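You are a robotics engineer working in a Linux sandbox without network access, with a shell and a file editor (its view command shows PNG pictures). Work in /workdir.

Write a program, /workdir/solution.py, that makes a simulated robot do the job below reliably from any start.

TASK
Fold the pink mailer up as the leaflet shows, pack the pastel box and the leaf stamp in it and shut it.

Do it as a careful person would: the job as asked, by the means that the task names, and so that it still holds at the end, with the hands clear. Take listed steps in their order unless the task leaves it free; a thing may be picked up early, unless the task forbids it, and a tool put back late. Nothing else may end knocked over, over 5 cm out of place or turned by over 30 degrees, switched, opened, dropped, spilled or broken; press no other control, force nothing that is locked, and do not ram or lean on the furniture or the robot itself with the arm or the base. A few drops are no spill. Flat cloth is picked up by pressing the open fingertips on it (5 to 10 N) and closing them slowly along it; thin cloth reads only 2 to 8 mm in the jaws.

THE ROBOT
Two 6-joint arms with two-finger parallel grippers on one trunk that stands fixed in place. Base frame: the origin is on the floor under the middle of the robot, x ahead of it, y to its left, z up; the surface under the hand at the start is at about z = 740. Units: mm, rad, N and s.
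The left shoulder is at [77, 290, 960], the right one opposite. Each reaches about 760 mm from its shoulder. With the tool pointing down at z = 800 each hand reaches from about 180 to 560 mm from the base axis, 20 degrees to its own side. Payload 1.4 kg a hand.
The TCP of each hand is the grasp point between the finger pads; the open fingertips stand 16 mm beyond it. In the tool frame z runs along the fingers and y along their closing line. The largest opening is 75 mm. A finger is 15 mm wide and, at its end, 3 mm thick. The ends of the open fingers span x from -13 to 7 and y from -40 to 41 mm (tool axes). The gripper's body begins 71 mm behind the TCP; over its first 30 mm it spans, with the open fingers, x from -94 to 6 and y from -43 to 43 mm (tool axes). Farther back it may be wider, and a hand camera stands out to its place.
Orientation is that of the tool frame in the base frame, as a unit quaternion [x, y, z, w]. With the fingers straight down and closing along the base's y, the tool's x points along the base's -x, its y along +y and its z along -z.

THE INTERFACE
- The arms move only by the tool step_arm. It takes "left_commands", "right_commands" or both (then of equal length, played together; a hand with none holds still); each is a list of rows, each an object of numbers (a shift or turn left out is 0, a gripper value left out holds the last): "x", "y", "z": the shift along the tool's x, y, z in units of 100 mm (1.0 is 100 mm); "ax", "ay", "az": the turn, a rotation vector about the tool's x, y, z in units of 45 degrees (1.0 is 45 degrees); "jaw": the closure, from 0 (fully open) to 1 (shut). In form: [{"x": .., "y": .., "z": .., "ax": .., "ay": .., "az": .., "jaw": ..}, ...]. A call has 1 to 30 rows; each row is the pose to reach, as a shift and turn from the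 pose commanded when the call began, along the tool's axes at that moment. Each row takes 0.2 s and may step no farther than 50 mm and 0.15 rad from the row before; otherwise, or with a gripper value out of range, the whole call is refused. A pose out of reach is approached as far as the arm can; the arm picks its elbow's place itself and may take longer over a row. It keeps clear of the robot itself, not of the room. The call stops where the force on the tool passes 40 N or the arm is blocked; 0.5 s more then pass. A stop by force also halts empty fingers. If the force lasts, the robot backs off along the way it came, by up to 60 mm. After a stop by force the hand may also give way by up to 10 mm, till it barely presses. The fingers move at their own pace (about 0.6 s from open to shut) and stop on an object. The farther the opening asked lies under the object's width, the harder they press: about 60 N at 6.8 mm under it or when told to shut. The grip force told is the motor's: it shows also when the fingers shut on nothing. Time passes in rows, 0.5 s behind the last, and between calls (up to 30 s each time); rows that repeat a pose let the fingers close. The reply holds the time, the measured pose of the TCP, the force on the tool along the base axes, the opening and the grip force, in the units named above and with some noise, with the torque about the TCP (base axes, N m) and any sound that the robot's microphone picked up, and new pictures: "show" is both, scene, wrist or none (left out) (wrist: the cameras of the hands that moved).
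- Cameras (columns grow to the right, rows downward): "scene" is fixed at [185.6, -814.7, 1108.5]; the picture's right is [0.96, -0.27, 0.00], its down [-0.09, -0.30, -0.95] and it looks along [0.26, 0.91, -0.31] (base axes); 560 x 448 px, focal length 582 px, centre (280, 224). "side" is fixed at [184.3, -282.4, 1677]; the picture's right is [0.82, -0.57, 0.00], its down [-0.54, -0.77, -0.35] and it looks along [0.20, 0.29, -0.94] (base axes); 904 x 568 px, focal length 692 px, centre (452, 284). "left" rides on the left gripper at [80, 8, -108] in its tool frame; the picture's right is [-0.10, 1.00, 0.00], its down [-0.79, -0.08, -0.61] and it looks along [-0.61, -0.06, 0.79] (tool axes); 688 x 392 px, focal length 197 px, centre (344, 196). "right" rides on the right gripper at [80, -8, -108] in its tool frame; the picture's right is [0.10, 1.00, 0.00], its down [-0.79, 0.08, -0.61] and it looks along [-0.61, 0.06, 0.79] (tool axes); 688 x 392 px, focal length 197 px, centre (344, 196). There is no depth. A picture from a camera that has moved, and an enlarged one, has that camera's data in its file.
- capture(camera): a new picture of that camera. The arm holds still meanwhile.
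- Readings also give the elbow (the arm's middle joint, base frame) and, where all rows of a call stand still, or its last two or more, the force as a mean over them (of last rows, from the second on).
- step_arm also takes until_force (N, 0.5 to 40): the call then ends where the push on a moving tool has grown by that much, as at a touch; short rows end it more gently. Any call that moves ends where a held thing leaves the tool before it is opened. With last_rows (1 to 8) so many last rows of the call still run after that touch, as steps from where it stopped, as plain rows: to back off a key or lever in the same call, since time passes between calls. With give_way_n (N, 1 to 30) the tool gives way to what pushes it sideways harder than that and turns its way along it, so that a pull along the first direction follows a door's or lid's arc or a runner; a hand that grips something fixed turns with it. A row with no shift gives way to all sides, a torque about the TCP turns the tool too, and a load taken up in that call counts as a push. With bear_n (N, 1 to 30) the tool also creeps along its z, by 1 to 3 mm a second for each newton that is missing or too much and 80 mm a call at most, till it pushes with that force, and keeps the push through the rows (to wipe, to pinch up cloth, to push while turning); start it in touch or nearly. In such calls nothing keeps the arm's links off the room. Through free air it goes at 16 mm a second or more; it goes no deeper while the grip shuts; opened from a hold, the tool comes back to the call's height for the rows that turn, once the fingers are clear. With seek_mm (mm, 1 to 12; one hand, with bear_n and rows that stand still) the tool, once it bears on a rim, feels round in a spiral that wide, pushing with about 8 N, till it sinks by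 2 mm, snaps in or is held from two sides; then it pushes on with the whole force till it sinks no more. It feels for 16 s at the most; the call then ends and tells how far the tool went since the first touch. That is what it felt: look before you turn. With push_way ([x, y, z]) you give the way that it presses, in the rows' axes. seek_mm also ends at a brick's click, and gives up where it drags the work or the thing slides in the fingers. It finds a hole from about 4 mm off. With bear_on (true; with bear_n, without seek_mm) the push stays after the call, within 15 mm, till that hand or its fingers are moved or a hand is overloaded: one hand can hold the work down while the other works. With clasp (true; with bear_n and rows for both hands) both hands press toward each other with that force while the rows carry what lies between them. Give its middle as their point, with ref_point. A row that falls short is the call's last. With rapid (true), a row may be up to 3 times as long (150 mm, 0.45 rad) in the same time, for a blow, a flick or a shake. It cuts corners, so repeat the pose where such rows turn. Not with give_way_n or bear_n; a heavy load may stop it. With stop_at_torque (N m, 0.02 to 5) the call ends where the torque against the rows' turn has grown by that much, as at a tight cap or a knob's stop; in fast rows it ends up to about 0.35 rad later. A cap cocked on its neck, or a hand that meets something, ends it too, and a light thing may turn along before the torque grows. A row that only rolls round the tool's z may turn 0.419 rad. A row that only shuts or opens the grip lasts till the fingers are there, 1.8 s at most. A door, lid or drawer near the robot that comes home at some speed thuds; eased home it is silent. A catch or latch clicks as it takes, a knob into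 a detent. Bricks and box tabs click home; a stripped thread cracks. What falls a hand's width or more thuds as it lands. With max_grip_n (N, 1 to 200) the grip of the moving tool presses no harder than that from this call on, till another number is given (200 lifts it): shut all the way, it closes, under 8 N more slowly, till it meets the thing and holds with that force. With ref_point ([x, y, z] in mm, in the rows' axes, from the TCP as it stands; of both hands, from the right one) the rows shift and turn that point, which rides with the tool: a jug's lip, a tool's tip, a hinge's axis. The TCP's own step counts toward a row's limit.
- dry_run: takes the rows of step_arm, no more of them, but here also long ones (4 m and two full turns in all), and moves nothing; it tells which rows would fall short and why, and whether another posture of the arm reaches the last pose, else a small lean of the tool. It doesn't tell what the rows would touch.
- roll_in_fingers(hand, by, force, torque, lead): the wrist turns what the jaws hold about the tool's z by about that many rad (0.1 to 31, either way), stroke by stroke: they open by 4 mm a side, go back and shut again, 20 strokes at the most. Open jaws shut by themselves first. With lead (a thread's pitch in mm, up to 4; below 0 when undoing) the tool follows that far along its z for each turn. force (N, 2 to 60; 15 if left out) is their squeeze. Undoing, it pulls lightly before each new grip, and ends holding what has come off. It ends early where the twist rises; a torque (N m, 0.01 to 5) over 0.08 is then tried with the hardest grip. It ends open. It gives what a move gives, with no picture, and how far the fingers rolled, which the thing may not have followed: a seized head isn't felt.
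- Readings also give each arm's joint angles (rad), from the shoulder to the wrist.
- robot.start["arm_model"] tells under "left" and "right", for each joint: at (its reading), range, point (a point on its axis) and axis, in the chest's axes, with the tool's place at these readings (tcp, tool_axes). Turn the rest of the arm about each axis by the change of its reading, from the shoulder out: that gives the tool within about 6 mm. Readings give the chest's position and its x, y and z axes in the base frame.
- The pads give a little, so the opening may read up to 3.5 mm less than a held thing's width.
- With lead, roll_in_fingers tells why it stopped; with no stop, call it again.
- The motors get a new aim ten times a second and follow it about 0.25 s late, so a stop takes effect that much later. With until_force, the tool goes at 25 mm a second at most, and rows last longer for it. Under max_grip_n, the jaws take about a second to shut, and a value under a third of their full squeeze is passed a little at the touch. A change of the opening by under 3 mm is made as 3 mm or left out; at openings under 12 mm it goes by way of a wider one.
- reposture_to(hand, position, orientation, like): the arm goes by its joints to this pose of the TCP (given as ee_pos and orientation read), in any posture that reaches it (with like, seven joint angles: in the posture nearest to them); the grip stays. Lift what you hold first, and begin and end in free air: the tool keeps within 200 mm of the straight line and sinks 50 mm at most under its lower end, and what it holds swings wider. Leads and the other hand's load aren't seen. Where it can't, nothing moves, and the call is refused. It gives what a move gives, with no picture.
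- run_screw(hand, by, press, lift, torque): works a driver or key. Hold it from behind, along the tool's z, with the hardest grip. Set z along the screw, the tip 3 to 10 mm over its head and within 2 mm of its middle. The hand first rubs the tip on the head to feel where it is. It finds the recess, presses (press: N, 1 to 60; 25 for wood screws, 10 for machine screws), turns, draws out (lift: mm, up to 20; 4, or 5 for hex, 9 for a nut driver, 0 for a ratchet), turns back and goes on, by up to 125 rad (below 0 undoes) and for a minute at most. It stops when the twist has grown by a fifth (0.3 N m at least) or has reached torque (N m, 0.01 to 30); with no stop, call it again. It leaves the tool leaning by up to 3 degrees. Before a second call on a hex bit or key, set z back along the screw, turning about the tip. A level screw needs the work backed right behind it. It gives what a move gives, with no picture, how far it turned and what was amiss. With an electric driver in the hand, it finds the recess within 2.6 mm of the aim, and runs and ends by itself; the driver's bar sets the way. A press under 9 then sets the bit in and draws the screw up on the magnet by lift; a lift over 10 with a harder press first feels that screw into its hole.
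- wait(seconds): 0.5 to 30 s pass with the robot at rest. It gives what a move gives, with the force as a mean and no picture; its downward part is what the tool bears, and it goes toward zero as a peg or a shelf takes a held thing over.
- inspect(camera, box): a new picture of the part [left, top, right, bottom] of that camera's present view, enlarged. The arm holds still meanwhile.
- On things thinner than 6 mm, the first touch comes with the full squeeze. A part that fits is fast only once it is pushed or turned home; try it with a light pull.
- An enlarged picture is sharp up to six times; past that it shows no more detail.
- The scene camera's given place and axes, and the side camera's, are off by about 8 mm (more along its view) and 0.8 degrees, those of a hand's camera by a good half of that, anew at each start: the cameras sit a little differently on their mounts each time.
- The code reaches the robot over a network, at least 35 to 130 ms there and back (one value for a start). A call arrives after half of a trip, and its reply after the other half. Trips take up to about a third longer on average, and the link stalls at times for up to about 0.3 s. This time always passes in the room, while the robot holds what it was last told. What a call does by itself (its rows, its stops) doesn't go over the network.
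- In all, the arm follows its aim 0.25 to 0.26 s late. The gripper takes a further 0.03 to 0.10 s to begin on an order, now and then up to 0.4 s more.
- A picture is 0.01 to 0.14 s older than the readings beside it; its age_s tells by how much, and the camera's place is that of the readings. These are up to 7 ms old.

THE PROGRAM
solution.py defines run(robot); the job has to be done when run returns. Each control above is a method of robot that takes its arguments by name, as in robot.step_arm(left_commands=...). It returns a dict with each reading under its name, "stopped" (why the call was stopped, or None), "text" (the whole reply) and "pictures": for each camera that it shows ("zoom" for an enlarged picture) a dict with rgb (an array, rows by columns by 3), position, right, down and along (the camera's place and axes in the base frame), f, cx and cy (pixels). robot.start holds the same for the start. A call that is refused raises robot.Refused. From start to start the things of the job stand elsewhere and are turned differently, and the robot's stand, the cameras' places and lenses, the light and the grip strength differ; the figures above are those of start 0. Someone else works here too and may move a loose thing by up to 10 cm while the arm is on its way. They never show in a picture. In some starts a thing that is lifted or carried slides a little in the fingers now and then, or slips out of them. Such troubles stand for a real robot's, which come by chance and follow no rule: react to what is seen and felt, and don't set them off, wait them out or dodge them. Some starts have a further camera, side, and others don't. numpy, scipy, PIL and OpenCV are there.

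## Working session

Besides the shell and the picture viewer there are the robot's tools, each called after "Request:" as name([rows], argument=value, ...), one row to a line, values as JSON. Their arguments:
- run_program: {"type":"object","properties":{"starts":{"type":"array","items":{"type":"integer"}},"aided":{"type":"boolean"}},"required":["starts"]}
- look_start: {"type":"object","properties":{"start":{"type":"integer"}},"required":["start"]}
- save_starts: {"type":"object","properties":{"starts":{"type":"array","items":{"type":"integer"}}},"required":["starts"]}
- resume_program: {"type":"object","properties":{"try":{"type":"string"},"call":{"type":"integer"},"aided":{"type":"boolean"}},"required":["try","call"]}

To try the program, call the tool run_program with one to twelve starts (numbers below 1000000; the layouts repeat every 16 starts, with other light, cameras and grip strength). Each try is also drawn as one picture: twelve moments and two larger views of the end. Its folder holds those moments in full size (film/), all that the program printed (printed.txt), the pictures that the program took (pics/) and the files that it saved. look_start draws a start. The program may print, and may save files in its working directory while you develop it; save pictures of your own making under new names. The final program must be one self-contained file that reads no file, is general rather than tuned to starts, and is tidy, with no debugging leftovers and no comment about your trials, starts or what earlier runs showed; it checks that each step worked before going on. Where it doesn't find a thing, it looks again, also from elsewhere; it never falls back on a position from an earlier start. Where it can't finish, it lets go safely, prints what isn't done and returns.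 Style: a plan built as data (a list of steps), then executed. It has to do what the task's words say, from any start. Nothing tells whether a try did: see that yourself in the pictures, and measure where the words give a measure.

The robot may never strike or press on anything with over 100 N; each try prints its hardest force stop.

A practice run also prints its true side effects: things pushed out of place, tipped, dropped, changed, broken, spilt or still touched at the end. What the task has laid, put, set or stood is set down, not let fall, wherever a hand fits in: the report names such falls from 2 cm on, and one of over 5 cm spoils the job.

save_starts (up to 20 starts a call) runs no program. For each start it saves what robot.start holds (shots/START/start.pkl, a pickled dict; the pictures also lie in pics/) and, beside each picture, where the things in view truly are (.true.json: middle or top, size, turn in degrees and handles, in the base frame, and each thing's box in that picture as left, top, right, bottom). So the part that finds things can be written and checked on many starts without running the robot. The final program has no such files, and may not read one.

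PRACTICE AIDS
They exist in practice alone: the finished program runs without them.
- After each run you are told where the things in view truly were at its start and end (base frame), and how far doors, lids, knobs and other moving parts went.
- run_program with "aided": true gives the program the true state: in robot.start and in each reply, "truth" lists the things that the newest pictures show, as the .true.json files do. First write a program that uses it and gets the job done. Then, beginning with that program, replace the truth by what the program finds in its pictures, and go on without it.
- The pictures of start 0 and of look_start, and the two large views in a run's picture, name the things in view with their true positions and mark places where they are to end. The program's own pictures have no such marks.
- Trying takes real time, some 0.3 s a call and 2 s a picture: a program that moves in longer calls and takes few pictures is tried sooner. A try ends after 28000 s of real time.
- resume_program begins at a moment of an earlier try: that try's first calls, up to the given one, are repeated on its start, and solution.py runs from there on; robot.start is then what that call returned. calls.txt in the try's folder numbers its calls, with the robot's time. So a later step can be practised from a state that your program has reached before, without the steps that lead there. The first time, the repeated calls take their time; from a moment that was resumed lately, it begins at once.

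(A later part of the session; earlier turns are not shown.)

Request:
run_program(starts=[226,227,230,231,232,236,238,240,241,244,245,249], aided=true)

```text
start 226: the program ran to its end; ended at 1324 s after 533 calls; force stops 0; side effects: none; picture: runs/093_start226/film.png
truly, at the start (base frame, mm): pink mailer middle [435.0, -46.0, 741.0], turned -65.0 degrees; pastel box middle [500.0, 301.0, 749.0], turned -116.0 degrees; pink mailer inside top [439.0, -45.0, 743.0], turned -65.0 degrees; leaf stamp middle [542.0, -297.0, 749.0], turned -4.0 degrees; pink mailer left inner wall middle [358.0, 123.0, 741.0], turned to -0.0 degrees (shut 90.0, open 0.0); pink mailer left wall top middle [371.0, 93.0, 741.0], turned to -0.0 degrees (shut 90.0, open 0.0); pink mailer left outer wall middle [385.0, 62.0, 741.0], turned to -0.0 degrees (shut 90.0, open 0.0); pink mailer left front ear middle [317.0, 18.0, 741.0], turned to -0.0 degrees (shut 90.0, open 0.0); pink mailer left back ear middle [463.0, 85.0, 741.0], turned to 0.0 degrees (shut 90.0, open 0.0); pink mailer front wall middle [361.0, -80.0, 741.0], turned to 0.0 degrees (shut 90.0, open 0.0); yellow t-shirt middle [522.0, -573.0, 762.0], its own corners (two of the hem, then the upper outer ends) [[471.0, -580.0, 745.0], [490.0, -571.0, 742.0], [560.0, -630.0, 741.0], [438.0, -495.0, 741.0]], the middle of its top edge [570.0, -529.0, 742.0], 22% lying open; pink mailer back wall middle [510.0, -12.0, 741.0], turned to -0.0 degrees (shut 90.0, open 0.0); pink mailer left lid wing middle [541.0, 111.0, 741.0], turned to 0.0 degrees (shut 90.0, open 0.0); pink mailer lid middle [583.0, 21.0, 741.0], turned to -0.0 degrees (shut 90.0, open 0.0); pink mailer right front ear middle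 [406.0, -178.0, 741.0], turned to -0.0 degrees (shut 90.0, open 0.0); pink mailer right outer wall middle [485.0, -155.0, 741.0], turned to -0.0 degrees (shut 90.0, open 0.0)
truly, at the end (base frame, mm): pink mailer middle [355.0, -2.0, 741.0], turned -90.0 degrees; pastel box middle [353.0, 8.0, 752.0], turned -89.0 degrees; pink mailer inside top [359.0, -2.0, 743.0], turned -90.0 degrees; leaf stamp middle [352.0, -11.0, 770.0], turned 91.0 degrees; pink mailer left wall top middle [355.0, 83.0, 802.0], turned to 94.4 degrees (shut 90.0, open 0.0); pink mailer right wall top middle [355.0, -87.0, 802.0], turned to 92.9 degrees (shut 90.0, open 0.0); pink mailer left outer wall middle [355.0, 86.0, 772.0], turned to 89.6 degrees (shut 90.0, open 0.0); pink mailer right outer wall middle [355.0, -91.0, 772.0], turned to 89.6 degrees (shut 90.0, open 0.0); pink mailer right front ear middle [326.0, -87.0, 771.0], turned to 89.4 degrees (shut 90.0, open 0.0); pink mailer left front ear middle [326.0, 83.0, 771.0], turned to 89.4 degrees (shut 90.0, open 0.0); pink mailer left inner wall middle [355.0, 79.0, 772.0], turned to 84.9 degrees (shut 90.0, open 0.0); pink mailer right inner wall middle [355.0, -83.0, 772.0], turned to 86.4 degrees (shut 90.0, open 0.0); pink mailer right lid wing middle [356.0, -78.0, 778.0], turned to 93.1 degrees (shut 90.0, open 0.0); pink mailer left lid wing middle [356.0, 73.0, 778.0], turned to 95.8 degrees (shut 90.0, open 0.0); pink mailer left back ear middle [383.0, 83.0, 770.0], turned to 89.5 degrees (shut 90.0, open 0.0); pink mailer right back ear middle [384.0, -87.0, 770.0], turned to 89.5 degrees (shut 90.0, open 0.0)
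truly, parts that move: pink mailer left inner wall turns from 90 (shut) to 0 (open) degrees: -0 at the start, -0.1 to 110.5 on the way, 84.9 at the end; pink mailer left wall top turns from 90 (shut) to 0 (open) degrees: -0 at the start, -0 to 98.4 on the way, 94.4 at the end; pink mailer left outer wall turns from 90 (shut) to 0 (open) degrees: -0 at the start, -0.2 to 90.4 on the way, 89.6 at the end; pink mailer left front ear turns from 90 (shut) to 0 (open) degrees: -0 at the start, -27.8 to 157.7 on the way, 89.4 at the end; pink mailer left back ear turns from 90 (shut) to 0 (open) degrees: 0 at the start, -28.4 to 152.7 on the way, 89.5 at the end; pink mailer front wall turns from 90 (shut) to 0 (open) degrees: 0 at the start, 0 to 148.5 on the way, 89.2 at the end; pink mailer back wall turns from 90 (shut) to 0 (open) degrees: -0 at the start, -0.1 to 148.6 on the way, 91.2 at the end; pink mailer left lid wing turns from 90 (shut) to 0 (open) degrees: 0 at the start, 0 to 171.5 on the way, 95.8 at the end

start 227: the program ran to its end; ended at 1274 s after 525 calls; force stops 0; side effects: none; picture: runs/093_start227/film.png
truly, at the start (base frame, mm): pink mailer middle [375.0, -65.0, 741.0], turned -95.0 degrees; pastel box middle [371.0, 290.0, 749.0], turned -29.0 degrees; pink mailer inside top [379.0, -66.0, 743.0], turned -95.0 degrees; leaf stamp middle [412.0, -328.0, 749.0], turned -77.0 degrees; pink mailer right outer wall middle [365.0, -184.0, 741.0], turned to -0.0 degrees (shut 90.0, open 0.0); pink mailer right wall top middle [363.0, -218.0, 741.0], turned to -0.0 degrees (shut 90.0, open 0.0); pink mailer right front ear middle [286.0, -166.0, 741.0], turned to -0.0 degrees (shut 90.0, open 0.0); pink mailer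 right inner wall middle [360.0, -251.0, 741.0], turned to -0.0 degrees (shut 90.0, open 0.0); pink mailer right back ear middle [447.0, -179.0, 741.0], turned to 0.0 degrees (shut 90.0, open 0.0); pink mailer front wall middle [293.0, -59.0, 741.0], turned to 0.0 degrees (shut 90.0, open 0.0); pink mailer back wall middle [457.0, -72.0, 741.0], turned to -0.0 degrees (shut 90.0, open 0.0); pink mailer right lid wing middle [529.0, -177.0, 741.0], turned to 0.0 degrees (shut 90.0, open 0.0); pink mailer left front ear middle [303.0, 48.0, 741.0], turned to -0.0 degrees (shut 90.0, open 0.0); pink mailer lid middle [537.0, -78.0, 741.0], turned to -0.0 degrees (shut 90.0, open 0.0); pink mailer left outer wall middle [384.0, 53.0, 741.0], turned to -0.0 degrees (shut 90.0, open 0.0); pink mailer left wall top middle [387.0, 87.0, 741.0], turned to -0.0 degrees (shut 90.0, open 0.0)
truly, at the end (base frame, mm): pink mailer middle [365.0, 1.0, 741.0], turned -88.0 degrees; pastel box middle [362.0, 12.0, 752.0], turned -87.0 degrees; pink mailer inside top [369.0, 1.0, 743.0], turned -88.0 degrees; leaf stamp middle [362.0, -12.0, 770.0], turned -88.0 degrees; pink mailer left wall top middle [362.0, 86.0, 802.0], turned to 94.1 degrees (shut 90.0, open 0.0); pink mailer right wall top middle [367.0, -84.0, 802.0], turned to 92.8 degrees (shut 90.0, open 0.0); pink mailer left outer wall middle [362.0, 90.0, 772.0], turned to 89.6 degrees (shut 90.0, open 0.0); pink mailer right front ear middle [338.0, -85.0, 771.0], turned to 89.4 degrees (shut 90.0, open 0.0); pink mailer right outer wall middle [368.0, -87.0, 772.0], turned to 89.6 degrees (shut 90.0, open 0.0); pink mailer left front ear middle [333.0, 85.0, 771.0], turned to 89.4 degrees (shut 90.0, open 0.0);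 pink mailer left inner wall middle [362.0, 82.0, 772.0], turned to 85.2 degrees (shut 90.0, open 0.0); pink mailer right inner wall middle [367.0, -80.0, 773.0], turned to 86.5 degrees (shut 90.0, open 0.0); pink mailer left lid wing middle [364.0, 76.0, 778.0], turned to 96.0 degrees (shut 90.0, open 0.0); pink mailer right lid wing middle [368.0, -74.0, 778.0], turned to 94.6 degrees (shut 90.0, open 0.0); pink mailer left back ear middle [390.0, 87.0, 770.0], turned to 89.5 degrees (shut 90.0, open 0.0); pink mailer lid middle [365.0, 1.0, 800.0], turned to 91.3 degrees (shut 90.0, open 0.0)
truly, parts that move: pink mailer right outer wall turns from 90 (shut) to 0 (open) degrees: -0 at the start, -0.2 to 90.4 on the way, 89.6 at the end; pink mailer right wall top turns from 90 (shut) to 0 (open) degrees: -0 at the start, -0 to 99.4 on the way, 92.8 at the end; pink mailer right front ear turns from 90 (shut) to 0 (open) degrees: -0 at the start, -29.3 to 156.6 on the way, 89.4 at the end; pink mailer right inner wall turns from 90 (shut) to 0 (open) degrees: -0 at the start, -0.1 to 111 on the way, 86.5 at the end; pink mailer right back ear turns from 90 (shut) to 0 (open) degrees: 0 at the start, -27.5 to 156.1 on the way, 89.4 at the end; pink mailer front wall turns from 90 (shut) to 0 (open) degrees: 0 at the start, 0 to 149 on the way, 89.3 at the end; pink mailer back wall turns from 90 (shut) to 0 (open) degrees: -0 at the start, -0.1 to 147.8 on the way, 91.1 at the end; pink mailer right lid wing turns from 90 (shut) to 0 (open) degrees: 0 at the start, -1.5 to 167.9 on the way, 94.6 at the end

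start 230: the program ran to its end; ended at 1269 s after 517 calls; force stops 0; side effects: none; picture: runs/093_start230/film.png
truly, at the start (base frame, mm): pink mailer middle [271.0, -161.0, 741.0], turned -129.0 degrees; pastel box middle [322.0, 187.0, 749.0], turned -80.0 degrees; pink mailer inside top [274.0, -164.0, 743.0], turned -129.0 degrees; leaf stamp middle [374.0, -430.0, 749.0], turned -163.0 degrees; pink mailer right lid wing middle [336.0, -340.0, 741.0], turned to 0.0 degrees (shut 90.0, open 0.0); pink mailer left front ear middle [274.0, -27.0, 741.0], turned to -0.0 degrees (shut 90.0, open 0.0); pink mailer left outer wall middle [345.0, -68.0, 741.0], turned to -0.0 degrees (shut 90.0, open 0.0); pink mailer front wall middle [207.0, -110.0, 741.0], turned to 0.0 degrees (shut 90.0, open 0.0); pink mailer right back ear middle [267.0, -296.0, 741.0], turned to 0.0 degrees (shut 90.0, open 0.0); pink mailer lid middle [398.0, -262.0, 741.0], turned to -0.0 degrees (shut 90.0, open 0.0); pink mailer left wall top middle [366.0, -42.0, 741.0], turned to -0.0 degrees (shut 90.0, open 0.0); pink mailer tuck flap middle [458.0, -310.0, 741.0], turned to -0.0 degrees (shut 90.0, open 0.0); pink mailer left inner wall middle [386.0, -16.0, 741.0], turned to -0.0 degrees (shut 90.0, open 0.0); pink mailer back wall middle [335.0, -212.0, 741.0], turned to -0.0 degrees (shut 90.0, open 0.0); pink mailer left back ear middle [401.0, -127.0, 741.0], turned to 0.0 degrees (shut 90.0, open 0.0); pink mailer right outer wall middle [196.0, -254.0, 741.0], turned to -0.0 degrees (shut 90.0, open 0.0)
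truly, at the end (base frame, mm): pink mailer middle [357.0, 8.0, 741.0], turned -88.0 degrees; pastel box middle [356.0, 21.0, 752.0], turned -87.0 degrees; pink mailer inside top [361.0, 8.0, 743.0], turned -88.0 degrees; pink mailer left wall top middle [354.0, 93.0, 802.0], turned to 94.1 degrees (shut 90.0, open 0.0); pink mailer right wall top middle [360.0, -77.0, 802.0], turned to 93.3 degrees (shut 90.0, open 0.0); pink mailer left outer wall middle [354.0, 97.0, 772.0], turned to 89.6 degrees (shut 90.0, open 0.0); pink mailer right outer wall middle [360.0, -80.0, 772.0], turned to 89.6 degrees (shut 90.0, open 0.0); pink mailer left front ear middle [325.0, 92.0, 771.0], turned to 89.4 degrees (shut 90.0, open 0.0); pink mailer left inner wall middle [354.0, 90.0, 772.0], turned to 85.2 degrees (shut 90.0, open 0.0); pink mailer left lid wing middle [356.0, 84.0, 778.0], turned to 93.7 degrees (shut 90.0, open 0.0); pink mailer right inner wall middle [359.0, -73.0, 772.0], turned to 86.0 degrees (shut 90.0, open 0.0); pink mailer right lid wing middle [361.0, -68.0, 778.0], turned to 92.9 degrees (shut 90.0, open 0.0); pink mailer left back ear middle [383.0, 94.0, 770.0], turned to 89.5 degrees (shut 90.0, open 0.0); pink mailer right back ear middle [388.0, -76.0, 770.0], turned to 89.5 degrees (shut 90.0, open 0.0); pink mailer lid middle [357.0, 8.0, 800.0], turned to 91.3 degrees (shut 90.0, open 0.0); pink mailer tuck flap middle [308.0, 7.0, 771.0], turned to 88.3 degrees (shut 90.0, open 0.0)
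truly, parts that move: pink mailer right lid wing turns from 90 (shut) to 0 (open) degrees: 0 at the start, -1.5 to 165.3 on the way, 92.9 at the end; pink mailer left front ear turns from 90 (shut) to 0 (open) degrees: -0 at the start, -28.1 to 159 on the way, 89.4 at the end; pink mailer left outer wall turns from 90 (shut) to 0 (open) degrees: -0 at the start, -0.2 to 90.4 on the way, 89.6 at the end; pink mailer front wall turns from 90 (shut) to 0 (open) degrees: 0 at the start, 0 to 148.7 on the way, 89.2 at the end; pink mailer right back ear turns from 90 (shut) to 0 (open) degrees: 0 at the start, -29.1 to 155.4 on the way, 89.5 at the end; pink mailer lid turns from 90 (shut) to 0 (open) degrees: -0 at the start, -57.5 to 91.4 on the way, 91.3 at the end; pink mailer left wall top turns from 90 (shut) to 0 (open) degrees: -0 at the start, -0 to 99.1 on the way, 94.1 at the end; pink mailer tuck flap turns from 90 (shut) to 0 (open) degrees: -0 at the start, -0.8 to 129.4 on the way, 88.3 at the end

start 231: the program ran to its end; ended at 1241 s after 507 calls; force stops 0; side effects: none; picture: runs/093_start231/film.png
truly, at the start (base frame, mm): pink mailer middle [358.0, -120.0, 741.0], turned -117.0 degrees; pastel box middle [412.0, 232.0, 749.0], turned 66.0 degrees; pink mailer inside top [362.0, -122.0, 743.0], turned -117.0 degrees; leaf stamp middle [380.0, -402.0, 749.0], turned -27.0 degrees; pink mailer left front ear middle [336.0, 13.0, 741.0], turned to -0.0 degrees (shut 90.0, open 0.0); pink mailer left inner wall middle [444.0, 45.0, 741.0], turned to -0.0 degrees (shut 90.0, open 0.0); pink mailer left wall top middle [428.0, 16.0, 741.0], turned to -0.0 degrees (shut 90.0, open 0.0); pink mailer left outer wall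 middle [413.0, -14.0, 741.0], turned to -0.0 degrees (shut 90.0, open 0.0); pink mailer front wall middle [286.0, -82.0, 741.0], turned to 0.0 degrees (shut 90.0, open 0.0); pink mailer right wall top middle [288.0, -255.0, 741.0], turned to -0.0 degrees (shut 90.0, open 0.0); pink mailer right outer wall middle [303.0, -225.0, 741.0], turned to -0.0 degrees (shut 90.0, open 0.0); pink mailer right inner wall middle [272.0, -285.0, 741.0], turned to -0.0 degrees (shut 90.0, open 0.0); pink mailer right back ear middle [380.0, -252.0, 741.0], turned to 0.0 degrees (shut 90.0, open 0.0); pink mailer right front ear middle [237.0, -178.0, 741.0], turned to -0.0 degrees (shut 90.0, open 0.0); pink mailer left back ear middle [479.0, -62.0, 741.0], turned to 0.0 degrees (shut 90.0, open 0.0); pink mailer right lid wing middle [456.0, -283.0, 741.0], turned to 0.0 degrees (shut 90.0, open 0.0)
truly, at the end (base frame, mm): pink mailer middle [370.0, -9.0, 741.0], turned -92.0 degrees; pastel box middle [368.0, -2.0, 752.0], turned 89.0 degrees; pink mailer inside top [374.0, -9.0, 743.0], turned -92.0 degrees; leaf stamp middle [367.0, -23.0, 770.0], turned 88.0 degrees; pink mailer left wall top middle [372.0, 77.0, 802.0], turned to 94.6 degrees (shut 90.0, open 0.0); pink mailer right wall top middle [367.0, -94.0, 802.0], turned to 93.4 degrees (shut 90.0, open 0.0); pink mailer left outer wall middle [372.0, 80.0, 772.0], turned to 89.6 degrees (shut 90.0, open 0.0); pink mailer left front ear middle [343.0, 77.0, 771.0], turned to 89.4 degrees (shut 90.0, open 0.0); pink mailer right outer wall middle [367.0, -97.0, 772.0], turned to 89.6 degrees (shut 90.0, open 0.0); pink mailer right front ear middle [338.0, -93.0, 771.0], turned to 89.4 degrees (shut 90.0, open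 0.0); pink mailer left inner wall middle [372.0, 73.0, 772.0], turned to 84.7 degrees (shut 90.0, open 0.0); pink mailer left lid wing middle [373.0, 66.0, 778.0], turned to 95.5 degrees (shut 90.0, open 0.0); pink mailer right inner wall middle [367.0, -90.0, 772.0], turned to 85.9 degrees (shut 90.0, open 0.0); pink mailer right lid wing middle [369.0, -84.0, 778.0], turned to 93.0 degrees (shut 90.0, open 0.0); pink mailer left back ear middle [400.0, 76.0, 770.0], turned to 89.5 degrees (shut 90.0, open 0.0); pink mailer right back ear middle [396.0, -94.0, 770.0], turned to 89.5 degrees (shut 90.0, open 0.0)
truly, parts that move: pink mailer left front ear turns from 90 (shut) to 0 (open) degrees: -0 at the start, -26.6 to 159 on the way, 89.4 at the end; pink mailer left inner wall turns from 90 (shut) to 0 (open) degrees: -0 at the start, -0.1 to 110.7 on the way, 84.7 at the end; pink mailer left wall top turns from 90 (shut) to 0 (open) degrees: -0 at the start, -0 to 99.3 on the way, 94.6 at the end; pink mailer left outer wall turns from 90 (shut) to 0 (open) degrees: -0 at the start, -0.1 to 90.4 on the way, 89.6 at the end; pink mailer front wall turns from 90 (shut) to 0 (open) degrees: 0 at the start, 0 to 147.8 on the way, 89.3 at the end; pink mailer right wall top turns from 90 (shut) to 0 (open) degrees: -0 at the start, -0 to 99.5 on the way, 93.4 at the end; pink mailer right outer wall turns from 90 (shut) to 0 (open) degrees: -0 at the start, -0.2 to 90.4 on the way, 89.6 at the end; pink mailer right inner wall turns from 90 (shut) to 0 (open) degrees: -0 at the start, -0.1 to 109.7 on the way, 85.9 at the end

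start 232: the program ran to its end; ended at 1162 s after 510 calls; force stops 0; side effects: swap box left front ear is still touched; swap box front is still touched; picture: runs/093_start232/film.png
truly, at the start (base frame, mm): pink mailer middle [404.0, -44.0, 741.0], turned -95.0 degrees; pastel box middle [470.0, 231.0, 749.0], turned 173.0 degrees; pink mailer inside top [408.0, -45.0, 743.0], turned -95.0 degrees; leaf stamp middle [451.0, -342.0, 749.0], turned 173.0 degrees; pink mailer right outer wall middle [395.0, -163.0, 741.0], turned to -0.0 degrees (shut 90.0, open 0.0); pink mailer right wall top middle [392.0, -197.0, 741.0], turned to -0.0 degrees (shut 90.0, open 0.0); pink mailer right front ear middle [315.0, -145.0, 741.0], turned to -0.0 degrees (shut 90.0, open 0.0); pink mailer right inner wall middle [389.0, -229.0, 741.0], turned to -0.0 degrees (shut 90.0, open 0.0); pink mailer right back ear middle [476.0, -158.0, 741.0], turned to 0.0 degrees (shut 90.0, open 0.0); pink mailer front wall middle [323.0, -38.0, 741.0], turned to 0.0 degrees (shut 90.0, open 0.0); pink mailer left front ear middle [333.0, 69.0, 741.0], turned to -0.0 degrees (shut 90.0, open 0.0); pink mailer back wall middle [486.0, -51.0, 741.0], turned to -0.0 degrees (shut 90.0, open 0.0); pink mailer right lid wing middle [558.0, -157.0, 741.0], turned to 0.0 degrees (shut 90.0, open 0.0); pink mailer left outer wall middle [414.0, 74.0, 741.0], turned to -0.0 degrees (shut 90.0, open 0.0); pink mailer left wall top middle [417.0, 108.0, 741.0], turned to -0.0 degrees (shut 90.0, open 0.0); pink mailer left inner wall middle [419.0, 141.0, 741.0], turned to -0.0 degrees (shut 90.0, open 0.0)
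truly, at the end (base frame, mm): pink mailer middle [394.0, -296.0, 841.0], turned -76.0 degrees; pastel box middle [500.0, 233.0, 749.0], turned 90.0 degrees; pink mailer inside top [398.0, -295.0, 840.0], turned -76.0 degrees; leaf stamp middle [451.0, -342.0, 749.0], turned 173.0 degrees; pink mailer left front ear middle [353.0, -203.0, 889.0], turned to 66.9 degrees (shut 90.0, open 0.0); pink mailer left outer wall middle [369.0, -180.0, 833.0], turned to 10.5 degrees (shut 90.0, open 0.0); pink mailer left back ear middle [421.0, -200.0, 837.0], turned to 85.6 degrees (shut 90.0, open 0.0); pink mailer left wall top middle [365.0, -147.0, 835.0], turned to 9.2 degrees (shut 90.0, open 0.0); pink mailer left inner wall middle [379.0, -129.0, 857.0], turned to 53.8 degrees (shut 90.0, open 0.0); pink mailer front wall middle [355.0, -299.0, 902.0], turned to 57.5 degrees (shut 90.0, open 0.0); pink mailer back wall middle [457.0, -281.0, 830.0], turned to 77.2 degrees (shut 90.0, open 0.0); pink mailer left lid wing middle [493.0, -165.0, 870.0], turned to -1.1 degrees (shut 90.0, open 0.0); pink mailer lid middle [516.0, -261.0, 881.0], turned to -0.7 degrees (shut 90.0, open 0.0); pink mailer right front ear middle [398.0, -377.0, 908.0], turned to 86.6 degrees (shut 90.0, open 0.0); pink mailer right back ear middle [463.0, -367.0, 855.0], turned to 85.1 degrees (shut 90.0, open 0.0); pink mailer right outer wall middle [423.0, -411.0, 854.0], turned to -1.1 degrees (shut 90.0, open 0.0)
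truly, parts that move: pink mailer right outer wall turns from 90 (shut) to 0 (open) degrees: -0 at the start, -1.1 to 1.4 on the way, -1.1 at the end; pink mailer right wall top turns from 90 (shut) to 0 (open) degrees: -0 at the start, -0 to 1.6 on the way, 1.3 at the end; pink mailer right front ear turns from 90 (shut) to 0 (open) degrees: -0 at the start, -27.8 to 156.2 on the way, 86.6 at the end; pink mailer right inner wall turns from 90 (shut) to 0 (open) degrees: -0 at the start, -0.1 to -0 on the way, -0.1 at the end; pink mailer right back ear turns from 90 (shut) to 0 (open) degrees: 0 at the start, -27.8 to 153.6 on the way, 85.1 at the end; pink mailer front wall turns from 90 (shut) to 0 (open) degrees: 0 at the start, 0 to 148.5 on the way, 57.5 at the end; pink mailer left front ear turns from 90 (shut) to 0 (open) degrees: -0 at the start, -27.8 to 158.5 on the way, 66.9 at the end; pink mailer back wall turns from 90 (shut) to 0 (open) degrees: -0 at the start, -0.2 to 148.4 on the way, 77.2 at the end
make room: stopped in row 13 (left hand): the held thing left the tool; the commanded pose is now the measured one
roll the left side wall over its ears: stopped in row 7 (right hand): the arm was blocked (hand on something outside); the commanded pose is now the measured one

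start 236: the program ran to its end; ended at 1286 s after 508 calls; force stops 0; side effects: none; picture: runs/093_start236/film.png
truly, at the start (base frame, mm): pink mailer middle [442.0, 13.0, 741.0], turned -60.0 degrees; pastel box middle [514.0, 311.0, 749.0], turned -84.0 degrees; pink mailer inside top [445.0, 15.0, 743.0], turned -60.0 degrees; leaf stamp middle [540.0, -353.0, 749.0], turned 123.0 degrees; pink mailer left front ear middle [318.0, 65.0, 741.0], turned to -0.0 degrees (shut 90.0, open 0.0); pink mailer left wall top middle [365.0, 145.0, 741.0], turned to -0.0 degrees (shut 90.0, open 0.0); pink mailer left outer wall middle [382.0, 116.0, 741.0], turned to -0.0 degrees (shut 90.0, open 0.0); pink mailer left inner wall middle [348.0, 173.0, 741.0], turned to -0.0 degrees (shut 90.0, open 0.0); pink mailer left back ear middle [457.0, 146.0, 741.0], turned to 0.0 degrees (shut 90.0, open 0.0); pink mailer front wall middle [371.0, -28.0, 741.0], turned to 0.0 degrees (shut 90.0, open 0.0); yellow t-shirt middle [522.0, -573.0, 762.0], its own corners (two of the hem, then the upper outer ends) [[471.0, -580.0, 745.0], [490.0, -571.0, 742.0], [560.0, -630.0, 741.0], [438.0, -495.0, 741.0]], the middle of its top edge [570.0, -529.0, 742.0], 22% lying open; pink mailer back wall middle [513.0, 54.0, 741.0], turned to -0.0 degrees (shut 90.0, open 0.0); pink mailer left lid wing middle [532.0, 181.0, 741.0], turned to 0.0 degrees (shut 90.0, open 0.0); pink mailer right front ear middle [426.0, -121.0, 741.0], turned to -0.0 degrees (shut 90.0, open 0.0); pink mailer lid middle [582.0, 95.0, 741.0], turned to -0.0 degrees (shut 90.0, open 0.0); pink mailer right outer wall middle [502.0, -90.0, 741.0], turned to -0.0 degrees (shut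 90.0, open 0.0)
truly, at the end (base frame, mm): pink mailer middle [361.0, -3.0, 741.0], turned -90.0 degrees; pastel box middle [359.0, 8.0, 752.0], turned -89.0 degrees; pink mailer inside top [365.0, -3.0, 743.0], turned -90.0 degrees; leaf stamp middle [356.0, -13.0, 770.0], turned -90.0 degrees; pink mailer right wall top middle [361.0, -88.0, 802.0], turned to 93.0 degrees (shut 90.0, open 0.0); pink mailer left wall top middle [361.0, 82.0, 802.0], turned to 94.0 degrees (shut 90.0, open 0.0); pink mailer right outer wall middle [361.0, -91.0, 772.0], turned to 89.6 degrees (shut 90.0, open 0.0); pink mailer right front ear middle [332.0, -88.0, 771.0], turned to 89.4 degrees (shut 90.0, open 0.0); pink mailer left outer wall middle [361.0, 86.0, 772.0], turned to 89.6 degrees (shut 90.0, open 0.0); pink mailer left front ear middle [332.0, 82.0, 771.0], turned to 89.4 degrees (shut 90.0, open 0.0); pink mailer right inner wall middle [361.0, -84.0, 772.0], turned to 86.3 degrees (shut 90.0, open 0.0); pink mailer left inner wall middle [361.0, 79.0, 772.0], turned to 85.3 degrees (shut 90.0, open 0.0); pink mailer right lid wing middle [363.0, -78.0, 778.0], turned to 94.5 degrees (shut 90.0, open 0.0); pink mailer left lid wing middle [362.0, 72.0, 778.0], turned to 94.3 degrees (shut 90.0, open 0.0); pink mailer right back ear middle [390.0, -88.0, 770.0], turned to 89.5 degrees (shut 90.0, open 0.0); pink mailer left back ear middle [389.0, 82.0, 770.0], turned to 89.5 degrees (shut 90.0, open 0.0)
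truly, parts that move: pink mailer left front ear turns from 90 (shut) to 0 (open) degrees: -0 at the start, -30.2 to 158.8 on the way, 89.4 at the end; pink mailer left wall top turns from 90 (shut) to 0 (open) degrees: -0 at the start, -0 to 99.2 on the way, 94 at the end; pink mailer left outer wall turns from 90 (shut) to 0 (open) degrees: -0 at the start, -0.2 to 90.4 on the way, 89.6 at the end; pink mailer left inner wall turns from 90 (shut) to 0 (open) degrees: -0 at the start, -0.1 to 110.3 on the way, 85.3 at the end; pink mailer left back ear turns from 90 (shut) to 0 (open) degrees: 0 at the start, -28.2 to 153.1 on the way, 89.5 at the end; pink mailer front wall turns from 90 (shut) to 0 (open) degrees: 0 at the start, 0 to 149.2 on the way, 89.3 at the end; pink mailer back wall turns from 90 (shut) to 0 (open) degrees: -0 at the start, -0.1 to 148.5 on the way, 91.1 at the end; pink mailer left lid wing turns from 90 (shut) to 0 (open) degrees: 0 at the start, 0 to 167.7 on the way, 94.3 at the end
raise the front wall: injected
shut the lid: injected

start 238: the program ran to its end; ended at 1388 s after 558 calls; force stops 0; side effects: none; picture: runs/093_start238/film.png
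truly, at the start (base frame, mm): pink mailer middle [316.0, 75.0, 741.0], turned -101.0 degrees; pastel box middle [353.0, 379.0, 749.0], turned 86.0 degrees; pink mailer inside top [320.0, 74.0, 743.0], turned -101.0 degrees; leaf stamp middle [362.0, -282.0, 749.0], turned -84.0 degrees; pink mailer left wall top middle [346.0, 225.0, 741.0], turned to -0.0 degrees (shut 90.0, open 0.0); pink mailer left inner wall middle [353.0, 257.0, 741.0], turned to -0.0 degrees (shut 90.0, open 0.0); pink mailer left outer wall middle [340.0, 192.0, 741.0], turned to -0.0 degrees (shut 90.0, open 0.0); pink mailer right outer wall middle [293.0, -42.0, 741.0], turned to -0.0 degrees (shut 90.0, open 0.0); pink mailer right wall top middle [286.0, -75.0, 741.0], turned to -0.0 degrees (shut 90.0, open 0.0); pink mailer left front ear middle [258.0, 196.0, 741.0], turned to -0.0 degrees (shut 90.0, open 0.0); pink mailer right front ear middle [216.0, -14.0, 741.0], turned to -0.0 degrees (shut 90.0, open 0.0); pink mailer right inner wall middle [279.0, -107.0, 741.0], turned to -0.0 degrees (shut 90.0, open 0.0); pink mailer right back ear middle [374.0, -46.0, 741.0], turned to 0.0 degrees (shut 90.0, open 0.0); pink mailer left back ear middle [416.0, 164.0, 741.0], turned to 0.0 degrees (shut 90.0, open 0.0); pink mailer front wall middle [236.0, 91.0, 741.0], turned to 0.0 degrees (shut 90.0, open 0.0); pink mailer back wall middle [397.0, 59.0, 741.0], turned to -0.0 degrees (shut 90.0, open 0.0)
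truly, at the end (base frame, mm): pink mailer middle [365.0, 3.0, 741.0], turned -87.0 degrees; pastel box middle [362.0, 13.0, 752.0], turned 92.0 degrees; leaf stamp middle [364.0, -10.0, 770.0], turned -88.0 degrees; pink mailer right wall top middle [369.0, -82.0, 802.0], turned to 93.0 degrees (shut 90.0, open 0.0); pink mailer left wall top middle [361.0, 88.0, 802.0], turned to 94.0 degrees (shut 90.0, open 0.0); pink mailer right front ear middle [340.0, -83.0, 771.0], turned to 89.4 degrees (shut 90.0, open 0.0); pink mailer right outer wall middle [369.0, -85.0, 772.0], turned to 89.6 degrees (shut 90.0, open 0.0); pink mailer left outer wall middle [361.0, 92.0, 772.0], turned to 89.6 degrees (shut 90.0, open 0.0); pink mailer right inner wall middle [369.0, -78.0, 772.0], turned to 86.4 degrees (shut 90.0, open 0.0); pink mailer left front ear middle [331.0, 87.0, 771.0], turned to 89.4 degrees (shut 90.0, open 0.0); pink mailer right lid wing middle [370.0, -73.0, 778.0], turned to 93.0 degrees (shut 90.0, open 0.0); pink mailer left inner wall middle [361.0, 84.0, 772.0], turned to 85.3 degrees (shut 90.0, open 0.0); pink mailer left lid wing middle [363.0, 79.0, 778.0], turned to 93.7 degrees (shut 90.0, open 0.0); pink mailer left back ear middle [389.0, 90.0, 770.0], turned to 89.5 degrees (shut 90.0, open 0.0); pink mailer right back ear middle [397.0, -81.0, 770.0], turned to 89.5 degrees (shut 90.0, open 0.0); pink mailer lid middle [365.0, 3.0, 800.0], turned to 91.4 degrees (shut 90.0, open 0.0)
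truly, parts that move: pink mailer left wall top turns from 90 (shut) to 0 (open) degrees: -0 at the start, -0 to 99.2 on the way, 94 at the end; pink mailer left inner wall turns from 90 (shut) to 0 (open) degrees: -0 at the start, -0.1 to 111 on the way, 85.3 at the end; pink mailer left outer wall turns from 90 (shut) to 0 (open) degrees: -0 at the start, -0.2 to 90.4 on the way, 89.6 at the end; pink mailer right outer wall turns from 90 (shut) to 0 (open) degrees: -0 at the start, -0.2 to 90.4 on the way, 89.6 at the end; pink mailer right wall top turns from 90 (shut) to 0 (open) degrees: -0 at the start, -0 to 99.4 on the way, 93 at the end; pink mailer left front ear turns from 90 (shut) to 0 (open) degrees: -0 at the start, -27.8 to 159.3 on the way, 89.4 at the end; pink mailer right front ear turns from 90 (shut) to 0 (open) degrees: -0 at the start, -27.8 to 157.1 on the way, 89.4 at the end; pink mailer right inner wall turns from 90 (shut) to 0 (open) degrees: -0 at the start, -0.1 to 110.6 on the way, 86.4 at the end
raise the front wall: injected
fold the tuck flap: injected
shut the lid: injected
shut the lid: a pose is out of reach

start 240: the program ran to its end; ended at 1368 s after 556 calls; force stops 0; side effects: none; picture: runs/093_start240/film.png
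truly, at the start (base frame, mm): pink mailer middle [389.0, -2.0, 741.0], turned -70.0 degrees; pastel box middle [403.0, 214.0, 749.0], turned 124.0 degrees; pink mailer inside top [392.0, 0.0, 743.0], turned -70.0 degrees; leaf stamp middle [378.0, -318.0, 749.0], turned -18.0 degrees; yellow t-shirt middle [422.0, -623.0, 762.0], its own corners (two of the hem, then the upper outer ends) [[371.0, -630.0, 745.0], [390.0, -621.0, 742.0], [460.0, -680.0, 741.0], [338.0, -545.0, 741.0]], the middle of its top edge [470.0, -579.0, 742.0], 22% lying open; pink mailer left wall top middle [336.0, 142.0, 741.0], turned to 0.0 degrees (shut 90.0, open 0.0); pink mailer left inner wall middle [325.0, 173.0, 741.0], turned to 0.0 degrees (shut 90.0, open 0.0); pink mailer left outer wall middle [348.0, 110.0, 741.0], turned to -0.0 degrees (shut 90.0, open 0.0); pink mailer left front ear middle [276.0, 72.0, 741.0], turned to -0.0 degrees (shut 90.0, open 0.0); pink mailer left back ear middle [427.0, 127.0, 741.0], turned to 0.0 degrees (shut 90.0, open 0.0); pink mailer front wall middle [312.0, -30.0, 741.0], turned to 0.0 degrees (shut 90.0, open 0.0); pink mailer back wall middle [466.0, 27.0, 741.0], turned to -0.0 degrees (shut 90.0, open 0.0); pink mailer left lid wing middle [507.0, 147.0, 741.0], turned to 0.0 degrees (shut 90.0, open 0.0); pink mailer lid middle [541.0, 54.0, 741.0], turned to -0.0 degrees (shut 90.0, open 0.0); pink mailer right front ear middle [350.0, -130.0, 741.0], turned to -0.0 degrees (shut 90.0, open 0.0); pink mailer right outer wall middle [430.0, -113.0, 741.0], turned to -0.0 degrees (shut 90.0, open 0.0)
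truly, at the end (base frame, mm): pink mailer middle [362.0, 6.0, 741.0], turned -88.0 degrees; pastel box middle [360.0, 17.0, 752.0], turned 92.0 degrees; pink mailer inside top [366.0, 6.0, 743.0], turned -88.0 degrees; leaf stamp middle [360.0, -6.0, 770.0], turned 92.0 degrees; pink mailer left wall top middle [359.0, 91.0, 802.0], turned to 94.1 degrees (shut 90.0, open 0.0); pink mailer right wall top middle [365.0, -79.0, 802.0], turned to 93.3 degrees (shut 90.0, open 0.0); pink mailer left outer wall middle [359.0, 95.0, 772.0], turned to 89.6 degrees (shut 90.0, open 0.0); pink mailer left front ear middle [330.0, 90.0, 771.0], turned to 89.4 degrees (shut 90.0, open 0.0); pink mailer right front ear middle [336.0, -80.0, 771.0], turned to 89.4 degrees (shut 90.0, open 0.0); pink mailer right outer wall middle [365.0, -82.0, 772.0], turned to 89.6 degrees (shut 90.0, open 0.0); pink mailer left inner wall middle [359.0, 88.0, 772.0], turned to 85.2 degrees (shut 90.0, open 0.0); pink mailer left lid wing middle [361.0, 81.0, 778.0], turned to 95.3 degrees (shut 90.0, open 0.0); pink mailer right inner wall middle [365.0, -75.0, 772.0], turned to 86.1 degrees (shut 90.0, open 0.0); pink mailer right lid wing middle [366.0, -69.0, 778.0], turned to 93.5 degrees (shut 90.0, open 0.0); pink mailer left back ear middle [387.0, 92.0, 770.0], turned to 89.5 degrees (shut 90.0, open 0.0); pink mailer right back ear middle [394.0, -78.0, 770.0], turned to 89.5 degrees (shut 90.0, open 0.0)
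truly, parts that move: pink mailer left wall top turns from 90 (shut) to 0 (open) degrees: 0 at the start, 0 to 98.8 on the way, 94.1 at the end; pink mailer left inner wall turns from 90 (shut) to 0 (open) degrees: 0 at the start, 0 to 109.9 on the way, 85.2 at the end; pink mailer left outer wall turns from 90 (shut) to 0 (open) degrees: -0 at the start, -0.2 to 90.4 on the way, 89.6 at the end; pink mailer left front ear turns from 90 (shut) to 0 (open) degrees: -0 at the start, -28.4 to 158.6 on the way, 89.4 at the end; pink mailer left back ear turns from 90 (shut) to 0 (open) degrees: 0 at the start, -29.2 to 153.2 on the way, 89.5 at the end; pink mailer front wall turns from 90 (shut) to 0 (open) degrees: 0 at the start, 0 to 148.8 on the way, 89.2 at the end; pink mailer back wall turns from 90 (shut) to 0 (open) degrees: -0 at the start, -0.1 to 148.7 on the way, 91.2 at the end; pink mailer left lid wing turns from 90 (shut) to 0 (open) degrees: 0 at the start, 0 to 169.3 on the way, 95.3 at the end
solution.py:1007: RuntimeWarning: overflow encountered in multiply
  return cv2.distanceTransform(1 - cells, cv2.DIST_L2, 3) * MAP_STEP <= margin
raise the front wall: injected
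fold the tuck flap: injected

start 241: the program ran to its end; ended at 1354 s after 558 calls; force stops 0; side effects: none; picture: runs/093_start241/film.png
truly, at the start (base frame, mm): pink mailer middle [324.0, -104.0, 741.0], turned -112.0 degrees; pastel box middle [292.0, 233.0, 749.0], turned -56.0 degrees; pink mailer inside top [327.0, -105.0, 743.0], turned -112.0 degrees; leaf stamp middle [366.0, -348.0, 749.0], turned -19.0 degrees; pink mailer left front ear middle [290.0, 27.0, 741.0], turned to -0.0 degrees (shut 90.0, open 0.0); pink mailer left outer wall middle [369.0, 6.0, 741.0], turned to -0.0 degrees (shut 90.0, open 0.0); pink mailer left wall top middle [382.0, 38.0, 741.0], turned to -0.0 degrees (shut 90.0, open 0.0); pink mailer front wall middle [248.0, -72.0, 741.0], turned to 0.0 degrees (shut 90.0, open 0.0); pink mailer left inner wall middle [395.0, 68.0, 741.0], turned to -0.0 degrees (shut 90.0, open 0.0); pink mailer right back ear middle [357.0, -234.0, 741.0], turned to 0.0 degrees (shut 90.0, open 0.0); pink mailer right outer wall middle [278.0, -214.0, 741.0], turned to -0.0 degrees (shut 90.0, open 0.0); pink mailer right wall top middle [265.0, -245.0, 741.0], turned to -0.0 degrees (shut 90.0, open 0.0); pink mailer right inner wall middle [253.0, -275.0, 741.0], turned to -0.0 degrees (shut 90.0, open 0.0); pink mailer back wall middle [400.0, -135.0, 741.0], turned to -0.0 degrees (shut 90.0, open 0.0); pink mailer right lid wing middle [436.0, -257.0, 741.0], turned to 0.0 degrees (shut 90.0, open 0.0); pink mailer left back ear middle [439.0, -35.0, 741.0], turned to 0.0 degrees (shut 90.0, open 0.0)
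truly, at the end (base frame, mm): pink mailer middle [371.0, -2.0, 741.0], turned -89.0 degrees; pastel box middle [369.0, 5.0, 752.0], turned -89.0 degrees; pink mailer inside top [375.0, -2.0, 743.0], turned -89.0 degrees; leaf stamp middle [367.0, -10.0, 770.0], turned 90.0 degrees; pink mailer right wall top middle [372.0, -88.0, 802.0], turned to 93.5 degrees (shut 90.0, open 0.0); pink mailer left wall top middle [370.0, 83.0, 802.0], turned to 92.7 degrees (shut 90.0, open 0.0); pink mailer right outer wall middle [372.0, -91.0, 772.0], turned to 89.6 degrees (shut 90.0, open 0.0); pink mailer left outer wall middle [370.0, 86.0, 772.0], turned to 89.6 degrees (shut 90.0, open 0.0); pink mailer right front ear middle [343.0, -88.0, 771.0], turned to 89.4 degrees (shut 90.0, open 0.0); pink mailer left front ear middle [341.0, 82.0, 771.0], turned to 89.4 degrees (shut 90.0, open 0.0); pink mailer right inner wall middle [372.0, -84.0, 772.0], turned to 85.8 degrees (shut 90.0, open 0.0); pink mailer left inner wall middle [370.0, 79.0, 773.0], turned to 86.6 degrees (shut 90.0, open 0.0); pink mailer right lid wing middle [373.0, -78.0, 778.0], turned to 93.1 degrees (shut 90.0, open 0.0); pink mailer left lid wing middle [372.0, 73.0, 778.0], turned to 94.5 degrees (shut 90.0, open 0.0); pink mailer left back ear middle [399.0, 83.0, 770.0], turned to 89.5 degrees (shut 90.0, open 0.0); pink mailer lid middle [372.0, -2.0, 800.0], turned to 91.3 degrees (shut 90.0, open 0.0)
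truly, parts that move: pink mailer left front ear turns from 90 (shut) to 0 (open) degrees: -0 at the start, -27.8 to 155.9 on the way, 89.4 at the end; pink mailer left outer wall turns from 90 (shut) to 0 (open) degrees: -0 at the start, -0.2 to 90.4 on the way, 89.6 at the end; pink mailer left wall top turns from 90 (shut) to 0 (open) degrees: -0 at the start, -0 to 98.8 on the way, 92.7 at the end; pink mailer front wall turns from 90 (shut) to 0 (open) degrees: 0 at the start, 0 to 148.5 on the way, 89.3 at the end; pink mailer left inner wall turns from 90 (shut) to 0 (open) degrees: -0 at the start, -0 to 110.8 on the way, 86.6 at the end; pink mailer right back ear turns from 90 (shut) to 0 (open) degrees: 0 at the start, -27.9 to 154.4 on the way, 89.5 at the end; pink mailer right outer wall turns from 90 (shut) to 0 (open) degrees: -0 at the start, -0.2 to 90.4 on the way, 89.6 at the end; pink mailer right wall top turns from 90 (shut) to 0 (open) degrees: -0 at the start, -0 to 99.4 on the way, 93.5 at the end
raise the front wall: injected
shut the lid: injected

start 244: the program ran to its end; ended at 1338 s after 529 calls; force stops 0; side effects: none; picture: runs/093_start244/film.png
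truly, at the start (base frame, mm): pink mailer middle [253.0, -47.0, 741.0], turned -113.0 degrees; pastel box middle [300.0, 261.0, 749.0], turned -157.0 degrees; pink mailer inside top [257.0, -49.0, 743.0], turned -113.0 degrees; leaf stamp middle [315.0, -364.0, 749.0], turned 52.0 degrees; pink mailer left wall top middle [313.0, 93.0, 741.0], turned to -0.0 degrees (shut 90.0, open 0.0); pink mailer left outer wall middle [300.0, 62.0, 741.0], turned to -0.0 degrees (shut 90.0, open 0.0); pink mailer left inner wall middle [326.0, 124.0, 741.0], turned to -0.0 degrees (shut 90.0, open 0.0); pink mailer left back ear middle [369.0, 20.0, 741.0], turned to 0.0 degrees (shut 90.0, open 0.0); pink mailer left front ear middle [221.0, 83.0, 741.0], turned to -0.0 degrees (shut 90.0, open 0.0); pink mailer right back ear middle [285.0, -178.0, 741.0], turned to 0.0 degrees (shut 90.0, open 0.0); pink mailer back wall middle [329.0, -79.0, 741.0], turned to -0.0 degrees (shut 90.0, open 0.0); pink mailer left lid wing middle [441.0, -20.0, 741.0], turned to 0.0 degrees (shut 90.0, open 0.0); pink mailer right lid wing middle [363.0, -202.0, 741.0], turned to 0.0 degrees (shut 90.0, open 0.0); pink mailer right outer wall middle [206.0, -157.0, 741.0], turned to -0.0 degrees (shut 90.0, open 0.0); pink mailer right wall top middle [193.0, -188.0, 741.0], turned to -0.0 degrees (shut 90.0, open 0.0); pink mailer lid middle [402.0, -111.0, 741.0], turned to -0.0 degrees (shut 90.0, open 0.0)
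truly, at the end (base frame, mm): pink mailer middle [371.0, -5.0, 741.0], turned -90.0 degrees; pastel box middle [370.0, 1.0, 752.0], turned 90.0 degrees; pink mailer inside top [375.0, -5.0, 743.0], turned -90.0 degrees; leaf stamp middle [368.0, -12.0, 770.0], turned 90.0 degrees; pink mailer right wall top middle [371.0, -91.0, 802.0], turned to 93.5 degrees (shut 90.0, open 0.0); pink mailer left wall top middle [372.0, 80.0, 802.0], turned to 94.4 degrees (shut 90.0, open 0.0); pink mailer right outer wall middle [371.0, -94.0, 772.0], turned to 89.6 degrees (shut 90.0, open 0.0); pink mailer left outer wall middle [372.0, 83.0, 772.0], turned to 89.6 degrees (shut 90.0, open 0.0); pink mailer left front ear middle [343.0, 80.0, 771.0], turned to 89.4 degrees (shut 90.0, open 0.0); pink mailer right inner wall middle [371.0, -87.0, 772.0], turned to 85.8 degrees (shut 90.0, open 0.0); pink mailer right lid wing middle [372.0, -80.0, 778.0], turned to 95.1 degrees (shut 90.0, open 0.0); pink mailer left lid wing middle [373.0, 72.0, 778.0], turned to 89.9 degrees (shut 90.0, open 0.0); pink mailer left inner wall middle [372.0, 76.0, 772.0], turned to 84.9 degrees (shut 90.0, open 0.0); pink mailer right back ear middle [399.0, -91.0, 770.0], turned to 89.5 degrees (shut 90.0, open 0.0); pink mailer left back ear middle [400.0, 79.0, 770.0], turned to 89.5 degrees (shut 90.0, open 0.0); pink mailer lid middle [372.0, -5.0, 800.0], turned to 91.3 degrees (shut 90.0, open 0.0)
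truly, parts that move: pink mailer left wall top turns from 90 (shut) to 0 (open) degrees: -0 at the start, -0 to 99.3 on the way, 94.4 at the end; pink mailer left outer wall turns from 90 (shut) to 0 (open) degrees: -0 at the start, -0.2 to 90.4 on the way, 89.6 at the end; pink mailer left inner wall turns from 90 (shut) to 0 (open) degrees: -0 at the start, -0.1 to 109.1 on the way, 84.9 at the end; pink mailer left back ear turns from 90 (shut) to 0 (open) degrees: 0 at the start, -29.9 to 152.9 on the way, 89.5 at the end; pink mailer left front ear turns from 90 (shut) to 0 (open) degrees: -0 at the start, -30.7 to 158.8 on the way, 89.4 at the end; pink mailer right back ear turns from 90 (shut) to 0 (open) degrees: 0 at the start, -29.9 to 155.1 on the way, 89.5 at the end; pink mailer back wall turns from 90 (shut) to 0 (open) degrees: -0 at the start, -0.1 to 148.9 on the way, 91.1 at the end; pink mailer left lid wing turns from 90 (shut) to 0 (open) degrees: 0 at the start, 0 to 159.6 on the way, 89.9 at the end
raise the front wall: injected
shut the lid: injected

start 245: the program ran to its end; ended at 784 s after 335 calls; force stops 1, the hardest at 40 N; side effects: none; picture: runs/093_start245/film.png
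truly, at the start (base frame, mm): pink mailer middle [475.0, 0.0, 741.0], turned -54.0 degrees; pastel box middle [535.0, 397.0, 749.0], turned -69.0 degrees; pink mailer inside top [478.0, 2.0, 743.0], turned -54.0 degrees; leaf stamp middle [515.0, -195.0, 749.0], turned -39.0 degrees; pink mailer left inner wall middle [365.0, 150.0, 741.0], turned to -0.0 degrees (shut 90.0, open 0.0); pink mailer left wall top middle [384.0, 123.0, 741.0], turned to -0.0 degrees (shut 90.0, open 0.0); pink mailer left outer wall middle [404.0, 96.0, 741.0], turned to -0.0 degrees (shut 90.0, open 0.0); pink mailer left front ear middle [346.0, 39.0, 741.0], turned to -0.0 degrees (shut 90.0, open 0.0); pink mailer left back ear middle [476.0, 134.0, 741.0], turned to 0.0 degrees (shut 90.0, open 0.0); pink mailer front wall middle [409.0, -49.0, 741.0], turned to 0.0 degrees (shut 90.0, open 0.0); pink mailer left lid wing middle [547.0, 176.0, 741.0], turned to 0.0 degrees (shut 90.0, open 0.0); pink mailer back wall middle [541.0, 49.0, 741.0], turned to -0.0 degrees (shut 90.0, open 0.0); yellow t-shirt middle [572.0, -473.0, 762.0], its own corners (two of the hem, then the upper outer ends) [[521.0, -480.0, 745.0], [540.0, -471.0, 742.0], [610.0, -530.0, 741.0], [488.0, -395.0, 741.0]], the middle of its top edge [620.0, -429.0, 742.0], 22% lying open; pink mailer lid middle [606.0, 96.0, 741.0], turned to -0.0 degrees (shut 90.0, open 0.0); pink mailer right front ear middle [473.0, -134.0, 741.0], turned to -0.0 degrees (shut 90.0, open 0.0); pink mailer right outer wall middle [545.0, -96.0, 741.0], turned to -0.0 degrees (shut 90.0, open 0.0)
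truly, at the end (base frame, mm): pink mailer middle [411.0, -8.0, 741.0], turned -89.0 degrees; pastel box middle [535.0, 397.0, 749.0], turned -69.0 degrees; pink mailer inside top [415.0, -8.0, 743.0], turned -89.0 degrees; leaf stamp middle [425.0, -371.0, 749.0], turned -1.0 degrees; pink mailer left inner wall middle [410.0, 178.0, 749.0], turned to -0.1 degrees (shut 90.0, open 0.0); pink mailer right inner wall middle [413.0, -194.0, 742.0], turned to 0.0 degrees (shut 90.0, open 0.0); pink mailer left lid wing middle [496.0, 92.0, 847.0], turned to 0.9 degrees (shut 90.0, open 0.0); pink mailer right lid wing middle [497.0, -106.0, 847.0], turned to 1.0 degrees (shut 90.0, open 0.0); pink mailer left wall top middle [410.0, 145.0, 746.0], turned to 1.3 degrees (shut 90.0, open 0.0); pink mailer right front ear middle [371.0, -103.0, 776.0], turned to 64.2 degrees (shut 90.0, open 0.0); pink mailer right wall top middle [413.0, -161.0, 742.0], turned to 0.6 degrees (shut 90.0, open 0.0); pink mailer left front ear middle [344.0, 98.0, 767.0], turned to -13.7 degrees (shut 90.0, open 0.0); pink mailer right outer wall middle [412.0, -127.0, 741.0], turned to -0.0 degrees (shut 90.0, open 0.0); pink mailer left outer wall middle [410.0, 111.0, 744.0], turned to 3.8 degrees (shut 90.0, open 0.0); pink mailer right back ear middle [451.0, -92.0, 776.0], turned to 91.5 degrees (shut 90.0, open 0.0); pink mailer left back ear middle [474.0, 100.0, 768.0], turned to -8.0 degrees (shut 90.0, open 0.0)
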